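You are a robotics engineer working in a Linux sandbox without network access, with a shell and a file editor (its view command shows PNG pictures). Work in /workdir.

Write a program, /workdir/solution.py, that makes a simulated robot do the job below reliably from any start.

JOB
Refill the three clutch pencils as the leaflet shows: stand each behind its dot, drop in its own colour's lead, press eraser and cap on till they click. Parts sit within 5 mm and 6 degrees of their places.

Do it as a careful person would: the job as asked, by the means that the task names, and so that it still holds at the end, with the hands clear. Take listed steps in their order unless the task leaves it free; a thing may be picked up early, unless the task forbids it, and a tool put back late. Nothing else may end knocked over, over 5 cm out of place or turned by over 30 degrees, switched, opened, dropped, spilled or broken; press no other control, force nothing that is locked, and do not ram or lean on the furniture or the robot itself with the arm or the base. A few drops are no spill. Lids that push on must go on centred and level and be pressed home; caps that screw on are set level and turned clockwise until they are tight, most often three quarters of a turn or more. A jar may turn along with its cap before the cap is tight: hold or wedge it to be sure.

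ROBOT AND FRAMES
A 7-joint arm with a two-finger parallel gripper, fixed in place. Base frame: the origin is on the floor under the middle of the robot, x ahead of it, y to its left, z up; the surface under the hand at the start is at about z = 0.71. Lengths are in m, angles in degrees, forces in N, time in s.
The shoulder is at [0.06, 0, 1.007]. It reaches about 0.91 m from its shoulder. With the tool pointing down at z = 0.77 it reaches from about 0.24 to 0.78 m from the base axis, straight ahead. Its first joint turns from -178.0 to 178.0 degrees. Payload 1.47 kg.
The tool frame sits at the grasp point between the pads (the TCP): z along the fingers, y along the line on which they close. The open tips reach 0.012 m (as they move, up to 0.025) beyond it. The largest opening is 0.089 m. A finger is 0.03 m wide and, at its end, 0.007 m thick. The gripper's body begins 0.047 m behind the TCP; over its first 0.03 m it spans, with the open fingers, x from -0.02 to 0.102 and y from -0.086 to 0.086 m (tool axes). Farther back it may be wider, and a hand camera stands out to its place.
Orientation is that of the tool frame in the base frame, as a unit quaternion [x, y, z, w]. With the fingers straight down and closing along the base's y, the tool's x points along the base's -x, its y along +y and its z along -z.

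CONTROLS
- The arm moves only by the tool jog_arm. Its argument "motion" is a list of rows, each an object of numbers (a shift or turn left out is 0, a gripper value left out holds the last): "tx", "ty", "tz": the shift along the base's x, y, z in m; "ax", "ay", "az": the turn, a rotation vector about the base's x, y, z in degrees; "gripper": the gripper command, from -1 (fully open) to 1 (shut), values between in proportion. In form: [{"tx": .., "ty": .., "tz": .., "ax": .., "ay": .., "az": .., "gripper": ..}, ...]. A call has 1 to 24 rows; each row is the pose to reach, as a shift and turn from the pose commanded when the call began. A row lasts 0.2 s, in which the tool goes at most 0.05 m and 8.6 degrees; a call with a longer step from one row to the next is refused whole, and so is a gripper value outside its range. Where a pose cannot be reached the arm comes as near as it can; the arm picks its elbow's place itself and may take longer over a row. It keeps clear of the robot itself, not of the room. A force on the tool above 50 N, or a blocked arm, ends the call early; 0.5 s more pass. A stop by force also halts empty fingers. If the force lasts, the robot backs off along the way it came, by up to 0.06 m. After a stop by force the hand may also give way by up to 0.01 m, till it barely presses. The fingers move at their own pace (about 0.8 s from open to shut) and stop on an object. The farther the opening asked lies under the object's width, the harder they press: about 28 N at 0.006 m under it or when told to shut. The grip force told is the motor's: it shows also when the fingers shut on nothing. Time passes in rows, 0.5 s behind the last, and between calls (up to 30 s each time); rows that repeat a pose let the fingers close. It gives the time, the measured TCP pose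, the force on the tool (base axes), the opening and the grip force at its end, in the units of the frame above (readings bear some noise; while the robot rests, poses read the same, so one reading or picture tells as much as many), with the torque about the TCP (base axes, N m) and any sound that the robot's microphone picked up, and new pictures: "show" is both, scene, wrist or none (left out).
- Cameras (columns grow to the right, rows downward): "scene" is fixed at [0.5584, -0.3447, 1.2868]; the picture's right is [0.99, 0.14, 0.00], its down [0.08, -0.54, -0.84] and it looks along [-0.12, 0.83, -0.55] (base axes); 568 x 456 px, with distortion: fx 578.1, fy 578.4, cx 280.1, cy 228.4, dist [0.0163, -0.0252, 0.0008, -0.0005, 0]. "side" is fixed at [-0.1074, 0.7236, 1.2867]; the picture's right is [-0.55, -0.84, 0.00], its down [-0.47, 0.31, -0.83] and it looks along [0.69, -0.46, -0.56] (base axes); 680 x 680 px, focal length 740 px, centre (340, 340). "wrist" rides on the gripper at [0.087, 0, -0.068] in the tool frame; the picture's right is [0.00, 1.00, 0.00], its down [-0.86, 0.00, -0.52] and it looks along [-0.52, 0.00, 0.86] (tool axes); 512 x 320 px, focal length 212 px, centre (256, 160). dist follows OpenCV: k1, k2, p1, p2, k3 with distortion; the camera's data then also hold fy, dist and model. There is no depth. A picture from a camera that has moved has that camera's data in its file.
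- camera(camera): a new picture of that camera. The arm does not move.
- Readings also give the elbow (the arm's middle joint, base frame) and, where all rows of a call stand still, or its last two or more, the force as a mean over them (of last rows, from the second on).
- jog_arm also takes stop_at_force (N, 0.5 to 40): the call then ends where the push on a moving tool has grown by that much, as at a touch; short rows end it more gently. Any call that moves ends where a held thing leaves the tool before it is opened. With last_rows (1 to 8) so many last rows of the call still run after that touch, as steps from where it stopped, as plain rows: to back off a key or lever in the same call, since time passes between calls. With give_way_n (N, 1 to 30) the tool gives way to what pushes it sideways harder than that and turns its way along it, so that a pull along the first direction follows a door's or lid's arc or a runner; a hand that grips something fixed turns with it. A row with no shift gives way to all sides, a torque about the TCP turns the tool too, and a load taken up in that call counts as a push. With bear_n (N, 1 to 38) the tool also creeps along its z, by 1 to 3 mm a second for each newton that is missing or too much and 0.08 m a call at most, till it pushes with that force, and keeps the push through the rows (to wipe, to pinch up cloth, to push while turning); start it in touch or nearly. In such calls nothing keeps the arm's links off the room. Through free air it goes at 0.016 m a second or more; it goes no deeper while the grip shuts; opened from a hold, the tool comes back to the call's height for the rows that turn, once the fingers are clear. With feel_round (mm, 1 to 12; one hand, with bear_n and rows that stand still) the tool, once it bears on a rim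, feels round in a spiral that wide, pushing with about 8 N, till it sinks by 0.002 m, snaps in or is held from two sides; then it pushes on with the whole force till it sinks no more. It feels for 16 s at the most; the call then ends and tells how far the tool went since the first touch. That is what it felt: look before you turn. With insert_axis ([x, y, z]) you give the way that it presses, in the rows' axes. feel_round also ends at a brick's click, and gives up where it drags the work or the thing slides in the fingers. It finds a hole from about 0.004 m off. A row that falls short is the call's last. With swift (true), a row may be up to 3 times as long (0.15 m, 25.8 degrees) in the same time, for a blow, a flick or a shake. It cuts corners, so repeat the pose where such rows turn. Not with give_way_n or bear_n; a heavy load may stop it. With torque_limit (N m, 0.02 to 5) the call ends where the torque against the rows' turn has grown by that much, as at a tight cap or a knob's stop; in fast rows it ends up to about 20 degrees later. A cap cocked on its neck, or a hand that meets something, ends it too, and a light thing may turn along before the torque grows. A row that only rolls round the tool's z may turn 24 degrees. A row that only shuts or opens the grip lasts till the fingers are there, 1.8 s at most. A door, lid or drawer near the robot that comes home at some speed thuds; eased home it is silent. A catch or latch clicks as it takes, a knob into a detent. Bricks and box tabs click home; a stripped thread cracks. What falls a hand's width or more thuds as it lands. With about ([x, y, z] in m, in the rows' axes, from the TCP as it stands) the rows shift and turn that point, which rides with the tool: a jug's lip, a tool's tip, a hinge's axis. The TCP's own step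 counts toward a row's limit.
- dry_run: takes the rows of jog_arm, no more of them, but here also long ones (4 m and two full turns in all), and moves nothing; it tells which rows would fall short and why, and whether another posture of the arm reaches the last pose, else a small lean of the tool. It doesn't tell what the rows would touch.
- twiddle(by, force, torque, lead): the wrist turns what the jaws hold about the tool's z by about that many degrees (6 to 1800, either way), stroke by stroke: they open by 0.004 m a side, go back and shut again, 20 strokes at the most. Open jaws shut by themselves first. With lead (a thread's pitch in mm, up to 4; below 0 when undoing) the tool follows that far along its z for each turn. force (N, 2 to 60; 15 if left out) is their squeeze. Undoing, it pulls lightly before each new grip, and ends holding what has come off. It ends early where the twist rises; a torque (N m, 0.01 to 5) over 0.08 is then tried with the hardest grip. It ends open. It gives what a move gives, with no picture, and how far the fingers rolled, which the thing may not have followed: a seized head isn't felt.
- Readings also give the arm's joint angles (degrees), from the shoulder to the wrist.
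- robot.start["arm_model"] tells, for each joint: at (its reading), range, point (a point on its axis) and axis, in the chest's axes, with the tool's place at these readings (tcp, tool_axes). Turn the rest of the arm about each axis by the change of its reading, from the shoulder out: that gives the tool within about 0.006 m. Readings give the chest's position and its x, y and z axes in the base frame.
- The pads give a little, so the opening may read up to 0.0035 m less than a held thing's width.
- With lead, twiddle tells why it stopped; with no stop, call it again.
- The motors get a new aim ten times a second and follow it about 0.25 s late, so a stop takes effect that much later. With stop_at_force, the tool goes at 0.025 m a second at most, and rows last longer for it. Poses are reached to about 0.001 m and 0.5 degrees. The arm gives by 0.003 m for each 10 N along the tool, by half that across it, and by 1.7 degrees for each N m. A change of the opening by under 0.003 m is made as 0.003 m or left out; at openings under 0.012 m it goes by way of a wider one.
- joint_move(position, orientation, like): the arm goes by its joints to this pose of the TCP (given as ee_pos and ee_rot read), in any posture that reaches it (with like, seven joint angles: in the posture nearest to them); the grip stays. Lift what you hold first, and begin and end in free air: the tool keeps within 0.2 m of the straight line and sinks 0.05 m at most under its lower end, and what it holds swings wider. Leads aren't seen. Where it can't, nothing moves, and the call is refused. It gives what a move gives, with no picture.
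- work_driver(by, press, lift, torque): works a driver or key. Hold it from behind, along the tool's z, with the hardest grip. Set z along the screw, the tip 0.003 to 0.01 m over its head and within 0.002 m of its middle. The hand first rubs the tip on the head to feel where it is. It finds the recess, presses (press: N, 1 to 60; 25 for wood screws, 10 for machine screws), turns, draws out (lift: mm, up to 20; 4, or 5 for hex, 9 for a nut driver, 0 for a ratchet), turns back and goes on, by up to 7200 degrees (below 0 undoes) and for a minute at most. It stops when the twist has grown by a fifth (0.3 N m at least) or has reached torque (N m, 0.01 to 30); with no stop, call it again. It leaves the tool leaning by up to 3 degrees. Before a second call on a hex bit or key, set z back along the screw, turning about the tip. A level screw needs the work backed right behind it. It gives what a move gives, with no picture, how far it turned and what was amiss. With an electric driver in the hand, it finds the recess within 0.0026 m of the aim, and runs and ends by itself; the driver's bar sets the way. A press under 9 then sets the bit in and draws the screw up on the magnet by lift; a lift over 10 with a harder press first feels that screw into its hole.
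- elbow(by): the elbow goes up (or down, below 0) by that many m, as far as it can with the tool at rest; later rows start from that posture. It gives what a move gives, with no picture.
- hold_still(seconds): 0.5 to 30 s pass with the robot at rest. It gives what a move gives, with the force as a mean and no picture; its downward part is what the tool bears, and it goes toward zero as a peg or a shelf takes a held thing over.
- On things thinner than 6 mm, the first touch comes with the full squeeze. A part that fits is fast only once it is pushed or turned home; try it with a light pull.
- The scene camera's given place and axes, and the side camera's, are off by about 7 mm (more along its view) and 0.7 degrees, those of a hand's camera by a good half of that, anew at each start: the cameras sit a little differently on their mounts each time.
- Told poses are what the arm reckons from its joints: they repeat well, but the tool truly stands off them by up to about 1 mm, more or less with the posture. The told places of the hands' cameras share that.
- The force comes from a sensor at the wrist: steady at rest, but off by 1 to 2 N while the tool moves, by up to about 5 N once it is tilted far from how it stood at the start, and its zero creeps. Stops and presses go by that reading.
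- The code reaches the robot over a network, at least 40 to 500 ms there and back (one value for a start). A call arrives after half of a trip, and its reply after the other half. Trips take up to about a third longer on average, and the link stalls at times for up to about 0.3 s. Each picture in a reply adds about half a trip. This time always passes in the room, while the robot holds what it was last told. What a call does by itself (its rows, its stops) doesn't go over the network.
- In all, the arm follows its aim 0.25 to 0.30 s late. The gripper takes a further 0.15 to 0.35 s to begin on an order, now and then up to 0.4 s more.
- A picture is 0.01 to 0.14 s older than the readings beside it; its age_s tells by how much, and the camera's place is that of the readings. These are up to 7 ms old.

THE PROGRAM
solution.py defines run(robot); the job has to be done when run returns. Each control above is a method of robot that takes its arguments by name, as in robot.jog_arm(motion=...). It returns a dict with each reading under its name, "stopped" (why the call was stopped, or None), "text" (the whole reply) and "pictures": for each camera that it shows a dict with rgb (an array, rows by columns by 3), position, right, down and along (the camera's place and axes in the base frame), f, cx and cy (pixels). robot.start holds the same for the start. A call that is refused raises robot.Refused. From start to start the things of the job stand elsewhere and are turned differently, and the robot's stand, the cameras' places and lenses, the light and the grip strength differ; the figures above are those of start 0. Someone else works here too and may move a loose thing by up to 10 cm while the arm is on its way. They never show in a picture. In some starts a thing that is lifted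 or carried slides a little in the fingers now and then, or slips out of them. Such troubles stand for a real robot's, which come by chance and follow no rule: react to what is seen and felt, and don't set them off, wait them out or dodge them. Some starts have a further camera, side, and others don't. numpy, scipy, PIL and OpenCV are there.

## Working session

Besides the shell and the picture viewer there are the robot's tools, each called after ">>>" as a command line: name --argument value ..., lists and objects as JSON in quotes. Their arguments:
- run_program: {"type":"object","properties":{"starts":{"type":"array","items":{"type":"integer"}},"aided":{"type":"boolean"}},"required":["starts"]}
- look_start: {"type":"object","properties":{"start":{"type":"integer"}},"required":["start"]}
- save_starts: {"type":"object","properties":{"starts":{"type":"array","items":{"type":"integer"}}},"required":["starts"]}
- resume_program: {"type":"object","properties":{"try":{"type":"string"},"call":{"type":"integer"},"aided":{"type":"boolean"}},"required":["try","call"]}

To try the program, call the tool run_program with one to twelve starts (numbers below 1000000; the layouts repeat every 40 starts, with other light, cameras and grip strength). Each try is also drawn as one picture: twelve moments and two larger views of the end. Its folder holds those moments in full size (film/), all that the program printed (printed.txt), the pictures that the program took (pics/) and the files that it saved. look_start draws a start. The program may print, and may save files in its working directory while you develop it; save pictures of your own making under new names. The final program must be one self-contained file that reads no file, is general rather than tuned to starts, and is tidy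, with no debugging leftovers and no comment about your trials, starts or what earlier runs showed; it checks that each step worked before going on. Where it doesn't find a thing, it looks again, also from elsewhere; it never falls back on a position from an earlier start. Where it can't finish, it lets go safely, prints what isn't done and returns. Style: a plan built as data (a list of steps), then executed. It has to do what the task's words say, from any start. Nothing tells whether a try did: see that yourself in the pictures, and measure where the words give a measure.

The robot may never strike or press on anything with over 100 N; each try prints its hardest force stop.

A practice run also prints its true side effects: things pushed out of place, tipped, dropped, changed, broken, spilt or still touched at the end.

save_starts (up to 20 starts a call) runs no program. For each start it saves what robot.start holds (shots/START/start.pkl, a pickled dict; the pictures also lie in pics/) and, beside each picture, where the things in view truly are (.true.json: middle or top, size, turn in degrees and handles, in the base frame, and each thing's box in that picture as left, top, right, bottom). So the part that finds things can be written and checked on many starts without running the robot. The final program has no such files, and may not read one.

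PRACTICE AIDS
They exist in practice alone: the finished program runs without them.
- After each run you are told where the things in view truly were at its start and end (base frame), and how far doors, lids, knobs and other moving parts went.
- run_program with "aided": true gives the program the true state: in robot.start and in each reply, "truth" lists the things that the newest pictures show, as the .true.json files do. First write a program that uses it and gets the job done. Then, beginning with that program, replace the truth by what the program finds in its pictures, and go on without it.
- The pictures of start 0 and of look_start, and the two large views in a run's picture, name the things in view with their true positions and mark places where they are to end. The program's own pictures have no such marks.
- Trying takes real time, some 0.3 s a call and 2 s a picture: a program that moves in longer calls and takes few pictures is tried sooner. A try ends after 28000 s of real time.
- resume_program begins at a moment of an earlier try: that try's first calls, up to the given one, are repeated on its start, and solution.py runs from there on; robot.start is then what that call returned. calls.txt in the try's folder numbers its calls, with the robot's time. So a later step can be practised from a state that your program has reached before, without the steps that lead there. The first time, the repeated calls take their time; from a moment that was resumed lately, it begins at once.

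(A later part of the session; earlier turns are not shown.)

```bash
cd /workdir; ls; wc -l src/*.py
```

```text
exp
pics
runs
shots
solution.py
src
start0
tmp
  102 src/a_geometry.py
   98 src/b_kinematics.py
  159 src/c_shapes.py
   53 src/d_arm.py
  111 src/e_views.py
  233 src/e_vision.py
  165 src/e_world.py
  113 src/f_planner.py
 1034 total
```

```bash
cd /workdir; cat src/a_geometry.py src/b_kinematics.py src/c_shapes.py
```

```text
import math
from dataclasses import dataclass, field
from functools import cache, cached_property
from itertools import product

import cv2
import numpy as np
from scipy.ndimage import map_coordinates
from scipy.optimize import least_squares
from scipy.spatial.transform import Rotation

MM = 0.001
UP = np.array([0.0, 0.0, 1.0])


# --------------------------------------------------------------------------- geometry

def unit(v):
    v = np.asarray(v, float)
    return v / np.linalg.norm(v, axis=-1, keepdims=True)


def length(v):
    return float(np.linalg.norm(v))


def heading(deg):
    return np.array([math.cos(math.radians(deg)), math.sin(math.radians(deg)), 0.0])


def bearing(v):
    return math.degrees(math.atan2(v[1], v[0]))


def wrap(deg):
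    return (deg + 180.0) % 360.0 - 180.0


def angle_between(a, b):
    return math.degrees(math.acos(np.clip(unit(a) @ unit(b), -1.0, 1.0)))


def turn(axis, deg):
    return Rotation.from_rotvec(unit(axis) * math.radians(deg)).as_matrix()


def turn_vector(rot):
    return np.degrees(Rotation.from_matrix(rot).as_rotvec())


def shortest_turn(a, b):
    """The least rotation that takes direction a to direction b."""
    axis = np.cross(a, b)
    return turn(axis, angle_between(a, b)) if length(axis) > 1e-9 else np.eye(3)


def across(axis):
    """Two unit vectors square to axis and to each other."""
    u = unit(np.cross(UP if abs(axis[2]) < 0.9 else [1.0, 0.0, 0.0], axis))
    return u, np.cross(axis, u)


def hand_axes(side, lean, roll=0.0):
    """Tool axes with the camera on bearing `side`; `lean` swings the fingers that way from straight down."""
    h, a = heading(side), math.radians(lean)
    z = h * math.sin(a) - UP * math.cos(a)
    x = h * math.cos(a) + UP * math.sin(a)
    rot = np.column_stack([x, np.cross(z, x), z])
    return turn(h, roll) @ rot if roll else rot


@dataclass
class Pose:
    pos: np.ndarray
    rot: np.ndarray

    def to_world(self, local):
        return np.asarray(local) @ self.rot.T + self.pos

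    def to_local(self, world):
        return (np.asarray(world) - self.pos) @ self.rot

    def carrying(self, local):
        """The pose in the world of something that has the pose `local` in this frame."""
        return Pose(self.to_world(local.pos), self.rot @ local.rot)

    def seeing(self, world):
        """The pose in this frame of something that has the pose `world`."""
        return Pose(self.to_local(world.pos), self.rot.T @ world.rot)

    def shifted(self, by):
        return Pose(self.pos + by, self.rot)

    def toward(self, other, share):
        spin = Rotation.from_matrix(other.rot @ self.rot.T).as_rotvec()
        return Pose(self.pos + share * (other.pos - self.pos),
                    Rotation.from_rotvec(share * spin).as_matrix() @ self.rot)


def pose_with(local, world, rot):
    """The tool pose of orientation rot that has the tool point `local` at `world`."""
    return Pose(np.asarray(world) - rot @ np.asarray(local), rot)
from a_geometry import *


# --------------------------------------------------------------------------- the arm's model

def spins(axis, radians):
    """Rotation matrices about the y (1) or z (2) axis."""
    c, s = np.cos(radians), np.sin(radians)
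    i, j = (2, 0) if axis == 1 else (0, 1)
    out = np.zeros(np.shape(c) + (3, 3))
    out[..., axis, axis] = 1.0
    out[..., i, i], out[..., i, j], out[..., j, i], out[..., j, j] = c, -s, s, c
    return out


class Kinematics:
    """Forward and inverse kinematics of the arm, whose joints turn about z, y, z, y, z, y, z."""

    # Within these joint angles the wrist never has to flip and the camera stays clear of the forearm.
    EASY = ((-90, -70, -100, 20, -125, -55, -165), (170, 100, 100, 155, 125, 160, 165))

    def __init__(self, start):
        model = start["arm_model"]
        ranges = np.array(model["range"], float) + [8.0, -8.0]
        self.limits = np.column_stack([np.maximum(ranges[:, 0], self.EASY[0]), np.minimum(ranges[:, 1], self.EASY[1])])
        points = np.array(model["point"] + [model["tcp"]]) + start["chest position"]
        links = self.link_axes(np.array(model["at"])[None])
        self.shoulder = points[1]
        self.upper = (points[3] - points[1]) @ links[2][0]
        self.fore = (points[5] - points[3]) @ links[3][0]
        self.hand = (points[7] - points[5]) @ links[5][0]
        self.tool_axes = links[6][0].T @ Rotation.from_matrix(np.array(model["tool_axes"]).T).as_matrix()

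    @staticmethod
    def link_axes(angles):
        links, rot = [], np.eye(3)
        for i, angle in enumerate(np.radians(angles).T):
            rot = rot @ spins(2 - i % 2, angle)
            links.append(rot)
        return links

    def forward(self, angles):
        """Elbows, wrists and tool poses of the postures (n x 7)."""
        links = self.link_axes(np.atleast_2d(angles))
        elbow = self.shoulder + links[2] @ self.upper
        wrist = elbow + links[3] @ self.fore
        tools = [Pose(p, r) for p, r in zip(wrist + links[5] @ self.hand, links[6] @ self.tool_axes)]
        return elbow, wrist, tools

    def postures(self, pose):
        """All postures within the joints' ranges that reach the pose, sampled along the last joint."""
        q7 = np.radians(np.tile(np.arange(-170.0, 170.1, 2.0), 2))
        branch = np.repeat([1.0, -1.0], len(q7) // 2)
        link6 = pose.rot @ self.tool_axes.T @ spins(2, -q7)
        span = pose.pos - link6 @ self.hand - self.shoulder
        a, b, c = length(self.upper), length(self.fore), np.linalg.norm(span, axis=1)
        bend = (c * c - a * a - b * b) / (2 * a * b)
        q4 = (np.arccos(np.clip(bend, -1, 1)) + math.atan2(self.upper[0], self.upper[2])
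              - math.atan2(self.fore[0], self.fore[2]))
        chord = self.upper + spins(1, q4) @ self.fore
        beta = np.arctan2(chord[:, 0], chord[:, 2])
        d, axis6 = span / c[:, None], link6[:, :, 1]
        along = np.sum(d * axis6, 1)
        e = axis6 - along[:, None] * d
        size = np.maximum(np.linalg.norm(e, axis=1), 1e-9)
        e /= size[:, None]
        cos = -along / np.tan(q4 - beta) / size
        ok = (np.abs(bend) < 1) & (np.abs(cos) <= 1)
        m = cos[:, None] * e + (branch * np.sqrt(np.clip(1 - cos * cos, 0, 1)))[:, None] * np.cross(d, e)
        y3, z3 = np.cross(d, m), np.cos(beta)[:, None] * d - np.sin(beta)[:, None] * m
        link3 = np.stack([np.cross(y3, z3), y3, z3], 2)
        rest = (link3 @ spins(1, q4)).transpose(0, 2, 1) @ link6
        q = np.degrees(np.column_stack([
            np.arctan2(z3[:, 1], z3[:, 0]), np.arccos(np.clip(z3[:, 2], -1, 1)),
            np.arctan2(link3[:, 2, 1], -link3[:, 2, 0]), q4, np.arctan2(-rest[:, 0, 1], rest[:, 1, 1]),
            np.arctan2(-rest[:, 2, 0], rest[:, 2, 2]), q7]))[ok]
        mirrored = q * [1, -1, 1, 1, 1, 1, 1] + [180, 0, 180, 0, 0, 0, 0]
        mirrored[:, [0, 2]] = wrap(mirrored[:, [0, 2]])
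        q = np.vstack([q, mirrored])
        q[:, 5] = (q[:, 5] + 140.0) % 360.0 - 140.0
        return q[np.all((q > self.limits[:, 0]) & (q < self.limits[:, 1]), 1)]

    def strain(self, q):
        """How awkward postures are: joints near their ends, the elbow swung aside, the arm stretched."""
        room = np.minimum(q - self.limits[:, 0], self.limits[:, 1] - q)
        swing = np.degrees(np.arcsin(np.abs(np.sin(np.radians(q[:, 1])) * np.sin(np.radians(q[:, 2])))))
        return (np.sum(np.clip(1 - room / 30.0, 0, 1) ** 2, 1) * 4 + (swing / 35.0) ** 2 + (q[:, 2] / 110.0) ** 2
                + (q[:, 4] / 170.0) ** 2)

    def posture(self, pose, near=None, pull=1.0):
        """The easiest posture for the pose (close to `near`, if given) and its cost, or (None, inf)."""
        q = self.postures(pose)
        if not len(q):
            return None, math.inf
        cost = self.strain(q)
        if near is not None:
            cost = cost + pull * np.sum(((q - near) / 150.0) ** 2, 1)
        return q[np.argmin(cost)], float(cost.min())
from b_kinematics import *
from scipy.spatial import ConvexHull


# --------------------------------------------------------------------------- shapes (sizes in mm)

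COLOURS = ("pink", "blue", "green")
FIXTURES = ("stand", "rack", "rest", "leaflet")
LENGTH = {"pencil": 126 * MM, "lead": 95 * MM, "eraser": 16 * MM, "cap": 28 * MM}
RADIUS = {"pencil": 7 * MM, "lead": 2.8 * MM, "eraser": 4 * MM, "cap": 7 * MM}
FINGER_EDGE = 15.4 * MM
WIDE_OPEN = 0.0887
LEAFLET_SLOPE = 0.5


class Convex:
    """A convex piece of a thing, in the thing's own frame, and the colour that it shows."""

    def __init__(self, corners, colour=None):
        self.corners, self.colour = np.array(corners, float) * MM, colour
        planes = ConvexHull(self.corners).equations
        self.planes = planes[np.unique(planes.round(5), axis=0, return_index=True)[1]]

    def distance(self, points):
        return np.max(points @ self.planes[:, :3].T + self.planes[:, 3], -1)

    def entry(self, eye, rays, margin=0.0):
        """How far along the rays from the eye the piece, grown by the margin, begins; inf where they miss it."""
        at_eye = self.planes[:, :3] @ eye + self.planes[:, 3] - margin
        slope = rays @ self.planes[:, :3].T
        crossing = -at_eye / np.where(np.abs(slope) < 1e-12, 1e-12, slope)
        enter = np.max(np.where(slope < 0, crossing, 0.0), -1)
        return np.where(enter < np.min(np.where(slope >= 0, crossing, np.inf), -1), enter, np.inf)


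def box(x, y, z, colour=None):
    return Convex([(a, b, c) for a in x for b in y for c in z], colour)


def round_piece(z, diameter, colour=None, at=(0.0, 0.0)):
    """A cylinder or cone along z."""
    ring = np.array([heading(a)[:2] for a in range(0, 360, 15)]) / 2
    return Convex([(*(at + p * d), h) for h, d in zip(z, np.broadcast_to(diameter, len(z))) for p in ring], colour)


@cache
def part_pieces(kind, colour):
    """The parts stand on their origin as they do in the finished pencil."""
    if kind == "pencil":
        return [round_piece((0, 8), (4, 7), "white"), round_piece((8, 22), (7, 14), colour),
                round_piece((22, 57), 15, colour), round_piece((57, 112), 14, colour),
                round_piece((112, 126), 9, "white")]
    if kind == "lead":
        return [round_piece((0, 95), 5.6, colour)]
    if kind == "eraser":
        return [round_piece((0, 6), 5, "white"), round_piece((6, 9), 7, "white"), round_piece((9, 16), 8, "white")]
    return [round_piece((0, 28), 14, colour)]


@cache
def fixture_pieces(kind):
    """The fixtures stand on their origin; y points away from their front."""
    if kind == "stand":
        holes = [round_piece((56, 56.05), 16.3, "dark", (x, 4)) for x in (-50, 0, 50)]
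        dots = [round_piece((56, 56.05), 13.5, "paint", (x, -21)) for x in (-50, 0, 50)]
        return [box((-85, 85), (-32, 32), (0, 56)), box((-88, 88), (-35, 35), (0, 6))] + holes + dots
    if kind == "rack":
        tubes = [round_piece((11, 50), 11, "teal", (x, 50)) for x in (-45, 0, 45)]
        pegs = [round_piece((11, 21), 8.4, None, (x, -50)) for x in (-45, 0, 45)]
        return [box((-75, 75), (-75, 75), (0, 11), "brown")] + tubes + pegs
    if kind == "rest":
        return [box((-80, 80), (-75, 75), (0, 6))] + [box((x - 5, x + 5), (-73, 73), (6, 27)) for x in (-29, 29)]
    return [Convex([(x, y, z) for x in (-210, 210) for y, z in ((-96, 0), (96, 0), (265 * LEAFLET_SLOPE - 96, 265))], "white")]


def fingertip(opening):
    """How far the fingertips reach beyond the TCP."""
    return (math.sqrt(55.0 ** 2 - (opening / MM / 2 - 8.9) ** 2) - 30.04) * MM


def hand_boxes(opening):
    """Boxes (x, y, z ranges) round the fingers, the gripper's body, the camera and the wrist."""
    gap, tip = opening / MM / 2, fingertip(opening) / MM
    finger = [((-15.4, 15.4), (gap, gap + 7), (tip - 20, tip)), ((-15.4, 15.4), (gap, gap + 13), (tip - 40, tip - 20)),
              ((-19, 19), (gap, gap + 34), (tip - 72, tip - 40)), ((-19, 19), (0, max(gap + 34, 64)), (-115, tip - 72))]
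    mirrored = [(x, (-y[1], -y[0]), z) for x, y, z in finger]
    return finger + mirrored + [
        ((-21, 21), (-30, 30), (-75, -47)), ((-55, 38), (-38, 38), (-115, -72)), ((-45, 45), (-52, 52), (-160, -115)),
        ((70, 107), (-18, 18), (-99, -58)), ((35, 90), (-8, 8), (-135, -90)), ((-48, 48), (-48, 48), (-290, -160))]


@cache
def hand_pieces(opening):
    return [box(*ranges) for ranges in hand_boxes(opening)]


@cache
def hand_cloud(opening):
    """Points all over the hand, closest together at the fingertips."""
    clouds = []
    for ranges in hand_boxes(opening):
        step = np.interp(ranges[2][1], (-170, -60, 10), (16, 7, 2.5))
        ticks = [np.linspace(lo, hi, math.ceil((hi - lo) / step) + 1) for lo, hi in ranges]
        grid = np.stack(np.meshgrid(*ticks), -1).reshape(-1, 3)
        clouds.append(grid[np.any(grid[:, :, None] == np.array(ranges), (1, 2))])
    return np.vstack(clouds) * MM


@dataclass(eq=False)
class Thing:
    kind: str
    colour: str
    pose: Pose

    def __str__(self):
        return f"the {self.kind}" if self.kind in FIXTURES + ("eraser",) else f"the {self.colour} {self.kind}"

    @property
    def pieces(self):
        return fixture_pieces(self.kind) if self.kind in FIXTURES else part_pieces(self.kind, self.colour)

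    @property
    def corners(self):
        return np.vstack([piece.corners for piece in self.pieces])

    @property
    def axis(self):
        return self.pose.rot[:, 2]

    @property
    def middle(self):
        return self.at(LENGTH.get(self.kind, 0.0) / 2)

    @property
    def top(self):
        return self.at(LENGTH[self.kind])

    @property
    def lying(self):
        return abs(self.axis[2]) < 0.6

    def at(self, height):
        return self.pose.pos + height * self.axis

    def posed(self, pose):
        return Thing(self.kind, self.colour, pose)

    def reversed(self):
        return self.posed(Pose(self.top, self.pose.rot * [-1, 1, -1]))

    def distance(self, points, within=0.03):
        """How near the points come to the thing, as far as that is less than `within`."""
        local, corners = self.pose.to_local(points), self.corners
        local = local[np.all((local > corners.min(0) - within) & (local < corners.max(0) + within), 1)]
        return min(piece.distance(local).min(initial=within) for piece in self.pieces)

    def hides(self, eye, points, margin=0.0):
        eye, points = self.pose.to_local(eye), self.pose.to_local(points)
        return np.any([piece.entry(eye, points - eye, margin) < 1 for piece in self.pieces], 0)
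```

```bash
cd /workdir; cat src/d_arm.py src/e_views.py src/f_planner.py
```

```text
from c_shapes import *


# --------------------------------------------------------------------------- the arm

class Trouble(Exception):
    """Something didn't go as planned."""


def tool_pose(reply):
    return Pose(np.array(reply["ee_pos"]), Rotation.from_quat(reply["ee_rot"]).as_matrix())


class Arm:
    """The robot's controls, and its newest readings."""

    def __init__(self, robot):
        self.robot, self.clicks = robot, 0
        self.note(robot.start)

    def note(self, reply):
        self.pose, self.joints = tool_pose(reply), np.array(reply["joint angles"])
        self.opening, self.squeeze = reply["opening"], reply["gripper_force"]
        self.clicks += any(sound in str(reply.get("heard")) for sound in ("snap", "click"))
        return reply

    def jog(self, shift=(0, 0, 0), spin=(0, 0, 0), step=0.03, rest=0, **options):
        count = max(math.ceil(length(shift) / step), math.ceil(length(spin) / 7.0), 1)
        shares = np.r_[np.arange(1, count + 1) / count, np.ones(rest)]
        if len(shares) > 24:
            self.jog(np.divide(shift, 2), np.divide(spin, 2), step, **options)
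            return self.jog(np.divide(shift, 2), np.divide(spin, 2), step, rest, **options)
        rows = [dict(zip(("tx", "ty", "tz", "ax", "ay", "az"), (share * np.r_[shift, spin]).tolist()))
                for share in shares]
        return self.note(self.robot.jog_arm(motion=rows, **options))

    def move(self, pose, **options):
        return self.jog(pose.pos - self.pose.pos, turn_vector(pose.rot @ self.pose.rot.T), **options)

    def swing(self, pose, posture):
        """A move by the joints; tells whether the robot took it on."""
        try:
            self.note(self.robot.joint_move(position=pose.pos.tolist(), like=posture.tolist(),
                                            orientation=Rotation.from_matrix(pose.rot).as_quat().tolist()))
        except self.robot.Refused:
            return False
        return True

    def grip(self, opening):
        self.note(self.robot.jog_arm(motion=[{"gripper": float(np.clip(1 - 2 * opening / WIDE_OPEN, -1, 1))}]))

    def picture(self):
        return self.jog(show="wrist")["pictures"]["wrist"]
from d_arm import *


# --------------------------------------------------------------------------- pictures

# Each paint's hue and its spread in degrees, and the saturations at which it begins to count and counts fully.
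HUES = {"pink": (340, 20, 0.12, 0.30), "blue": (218, 20, 0.10, 0.28), "green": (118, 42, 0.14, 0.32),
        "teal": (180, 24, 0.10, 0.25), "wood": (30, 16, 0.25, 0.45)}


def ramp(value, low, high):
    return np.clip((value - low) / (high - low), 0.0, 1.0)


def sample(image, pixels):
    """The image's values between its pixels."""
    flat = np.asarray(pixels, np.float32).reshape(-1, 2)
    values = cv2.remap(image, flat[:, None, 0], flat[:, None, 1], cv2.INTER_LINEAR, borderMode=cv2.BORDER_REPLICATE)
    return values.reshape(pixels.shape[:-1] + image.shape[2:])


class Camera:
    """The hand's camera: its lens, its pose in the tool frame and its colour cast."""

    def __init__(self, start):
        picture = start["pictures"]["wrist"]
        told = Pose(np.array(picture["position"]), np.column_stack([picture[k] for k in ("right", "down", "along")]))
        self.mount = self.told_mount = tool_pose(start).seeing(told)
        self.focal, self.centre = picture["f"], np.array([picture["cx"], picture["cy"]]) - 0.5
        self.size = picture["rgb"].shape[1::-1]
        pixels = np.stack(np.meshgrid(*map(np.arange, self.size)), -1)
        self.rays = np.dstack([(pixels - self.centre) / self.focal, np.ones(pixels.shape[:2])])
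        self.gains = np.array([0.96, 0.985, 1.06])

    def pixels(self, local):
        return local[..., :2] / np.maximum(local[..., 2:], 1e-3) * self.focal + self.centre


class View:
    """A picture, with the pose and the opening that the hand had."""

    def __init__(self, camera, rgb, tool, opening):
        self.camera, self.tool, self.opening = camera, tool, opening
        self.rgb = (rgb * camera.gains).astype(np.float32)
        self.maps, self.depths = {}, {}

    @property
    def pose(self):
        return self.tool.carrying(self.camera.mount)

    def project(self, points):
        return self.camera.pixels(self.pose.to_local(points))

    @cached_property
    def hsv(self):
        hue, saturation, value = cv2.split(cv2.cvtColor(cv2.GaussianBlur(self.rgb, (0, 0), 0.6), cv2.COLOR_RGB2HSV))
        return hue, saturation * value / (value + 6), value

    def shade(self, name):
        """How much each pixel looks like the named colour, from 0 to 1."""
        if name not in self.maps:
            hue, saturation, value = self.hsv
            if name in HUES:
                middle, spread, low, high = HUES[name]
                shade = ramp(np.abs(wrap(hue - middle)), 1.4 * spread, 0.7 * spread) * ramp(saturation, low, high)
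            elif name == "paint":
                shade = np.max([self.shade(colour) for colour in COLOURS], 0)
            elif name == "other":
                shade = 1 - self.shade("wood")
            elif name == "brown":
                table = hue[(self.shade("wood") > 0.9) & (saturation > 0.58)]
                shade = self.shade("wood") * ramp((np.median(table) if table.size else 35) - hue, 2, 10)
            elif name == "dark":
                shade = ramp(value / cv2.blur(value, (41, 41)), 0.85, 0.45) * ramp(saturation, 0.55, 0.35)
            else:
                shade = ramp(self.rgb[..., 2] / np.maximum(value, 0.5 * cv2.blur(value, (41, 41)) + 5), 0.5, 1.0)
                shade = shade * ramp(saturation, 0.5, 0.3)
            self.maps[name] = shade.astype(np.float32)
        return self.maps[name]

    def render(self, pieces, pose, margin):
        """The depth at which each pixel meets the pieces, grown by the margin."""
        depth = np.full(self.rgb.shape[:2], np.inf, np.float32)
        eye = pose.seeing(self.pose)
        for piece in pieces:
            corners = eye.to_local(piece.corners)
            pixels = self.camera.pixels(corners)
            pad = 2 + 2 * margin * self.camera.focal / max(corners[:, 2].min(), 0.02)
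            low, high = (np.clip(p, 0, self.camera.size).astype(int) for p in (pixels.min(0) - pad, pixels.max(0) + pad))
            window = np.s_[low[1]:high[1], low[0]:high[0]]
            if corners[:, 2].max() > 0 and np.all(high > low):
                depth[window] = np.minimum(depth[window], piece.entry(eye.pos, self.camera.rays[window] @ eye.rot.T, margin))
        return depth

    def depth(self, things):
        """The depth at which each pixel meets the hand or one of the things."""
        layers = [("hand", self.tool, hand_pieces(round(self.opening, 3))[:8], 0.0)]
        layers += [(thing, thing.pose, thing.pieces, 0.0 if thing.kind in FIXTURES else 1.5 * MM) for thing in things]
        for key, pose, pieces, margin in layers:
            known = self.depths.get(key)
            if known is None or known[0] is not pose or known[1] is not self.camera.mount:
                self.depths[key] = pose, self.camera.mount, self.render(pieces, pose, margin)
        return np.min([self.depths[key][2] for key, *_ in layers], 0)

    def sees(self, points, depth):
        """Which points lie in the picture with nothing in front of them."""
        local = self.pose.to_local(points)
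        pixels = np.rint(self.camera.pixels(local)).astype(int)
        inside = np.all((pixels >= 3) & (pixels < np.array(self.camera.size) - 3), -1) & (local[..., 2] > 0.03)
        pixels[~inside] = 0
        return inside & (local[..., 2] < depth[pixels[..., 1], pixels[..., 0]] + 2 * MM)
from e_world import *


# --------------------------------------------------------------------------- planning

BERTH = {"leaflet": 12 * MM, "stand": 1.5 * MM, "rack": 0.3 * MM, "rest": 1.5 * MM,
         "pencil": 2 * MM, "lead": 3 * MM, "eraser": 0.5 * MM, "cap": 0.5 * MM}


def cheapest(options, judge):
    """The best result of judge(option) -> (extra cost, result) over (cost, option) pairs, and its cost."""
    best, lowest = None, math.inf
    for cost, option in sorted(options, key=lambda pair: pair[0]):
        if cost + 0.6 >= lowest:
            break
        extra, result = judge(option)
        if cost + extra < lowest:
            best, lowest = result, cost + extra
    return lowest, best


@dataclass
class Station:
    """A pose to work in, which the hand comes down to from a pose above everything."""
    pose: Pose
    above: Pose
    posture: np.ndarray


class Planner:
    """Knows where the things are, and finds poses and ways that keep the hand off them."""

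    def __init__(self, start):
        self.kinematics = Kinematics(start)
        self.things, self.shunned = [], []
        self.table = TABLE

    def cloud(self, opening, load=None):
        hand = hand_cloud(round(opening, 3))
        return hand if load is None else np.vstack([hand, load.pose.to_world(load.corners)])

    def room(self, pose, cloud, ignore=()):
        """The free space between the hand and the things, less the berth that each is given."""
        points = pose.to_world(cloud)
        low = points[points[:, 2] < self.table + 0.17]
        return min([thing.distance(points if thing.kind == "leaflet" else low) - BERTH[thing.kind]
                    for thing in self.things if thing not in ignore], default=0.03)

    def forearm_room(self, posture):
        elbow, wrist, _ = self.kinematics.forward(posture)
        line = np.linspace(elbow[0], wrist[0], 8)
        return min([line[:, 2].min() - self.table - 0.08] +
                   [thing.distance(line, 0.2) - 0.075 for thing in self.things])

    def above(self, pose, cloud):
        """The pose raised till the hand and its load are over all that stands on the table, but for the leaflet."""
        lowest = pose.to_world(cloud)[:, 2].min()
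        return pose.shifted(UP * max(0.0, self.table + 0.175 - lowest))

    def station(self, pose, opening, load=None, ignore=(), room=0.0):
        """The cost of working in the pose and its station, or (inf, None)."""
        failed = math.inf, None
        if any(length(pose.pos - p.pos) < 0.04 and length(turn_vector(pose.rot @ p.rot.T)) < 20 for p in self.shunned):
            return failed
        hand = self.cloud(opening)
        if pose.to_world(hand)[:, 2].min() < self.table + room - 0.1 * MM:
            return failed
        posture, strain = self.kinematics.posture(pose)
        if posture is None or strain > 6 or self.forearm_room(posture) < 0:
            return failed
        free = self.room(pose, hand, ignore) - room
        if free < 0:
            return failed
        above = self.above(pose, self.cloud(opening, load))
        high_posture, high_strain = self.kinematics.posture(above, posture)
        if high_posture is None or np.abs(high_posture - posture).max() > 70:
            return failed
        return max(strain, high_strain) + max(0.0, 1 - free / (5 * MM)), Station(pose, above, high_posture)

    def routes(self, start, goal, cloud):
        """Clear ways by the joints, as lists of postures; the later ones draw the arm back and up."""
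        back = np.array([0, -1.0, 0, 0, 0, 0, 0])
        ways = [[goal]] + [[(start + goal) / 2 + by * back, goal] for by in (10, 25)]
        for way in ways + [[start + by * back, goal + by * back, goal] for by in (12, 25, 40)]:
            legs = zip([start] + way, way)
            path = np.vstack([np.linspace(a, b, int(np.abs(b - a).max() / 8) + 2)[1:] for a, b in legs])[:-1]
            poses = self.kinematics.forward(path)[2] if len(path) else []
            if all(p.to_world(cloud)[:, 2].min() > self.table + 0.12 and self.room(p, cloud) > 8 * MM for p in poses):
                yield way

    def viewpoint(self, mount, target, side, height, distance, ignore=()):
        """A station from which the camera sees the target, about from that bearing, elevation and distance."""
        grips = [hand_axes(s, lean) for s in range(0, 360, 20) for lean in (-30, -15, 0, 15, 30, 45, 60, 75)]
        cameras = np.array(grips) @ mount.rot
        options = []
        for aside, higher in product((0, -20, 20, -45, 45, -80, 80, 180), (0, 15, -15, 30)):
            elevation = math.radians(np.clip(height + higher, 25, 90))
            out = heading(side + aside) * math.cos(elevation) + UP * math.sin(elevation)
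            x, y, z = (-out @ cameras).T
            off = (abs(aside) * math.cos(math.radians(height)) + abs(higher)) / 12.0
            for i in np.flatnonzero((np.abs(x) < 0.5 * z) & (y > -0.5 * z) & (y < 0.15 * z)):
                options += [(off + 3 * (x[i] ** 2 + (y[i] + 0.1) ** 2) + 6 * math.log(far),
                             (target + out * distance * far, grips[i])) for far in (1, 1.2, 1.5, 2, 2.6)]
        others = [thing for thing in self.things if thing not in ignore]

        def judge(option):
            eye, rot = option
            cost, station = self.station(pose_with(mount.pos, eye, rot), WIDE_OPEN, room=14 * MM)
            if station and any(thing.hides(eye, target[None], 2 * MM)[0] for thing in others):
                cost += 6
            return cost, station

        return cheapest(options, judge)[1]
```

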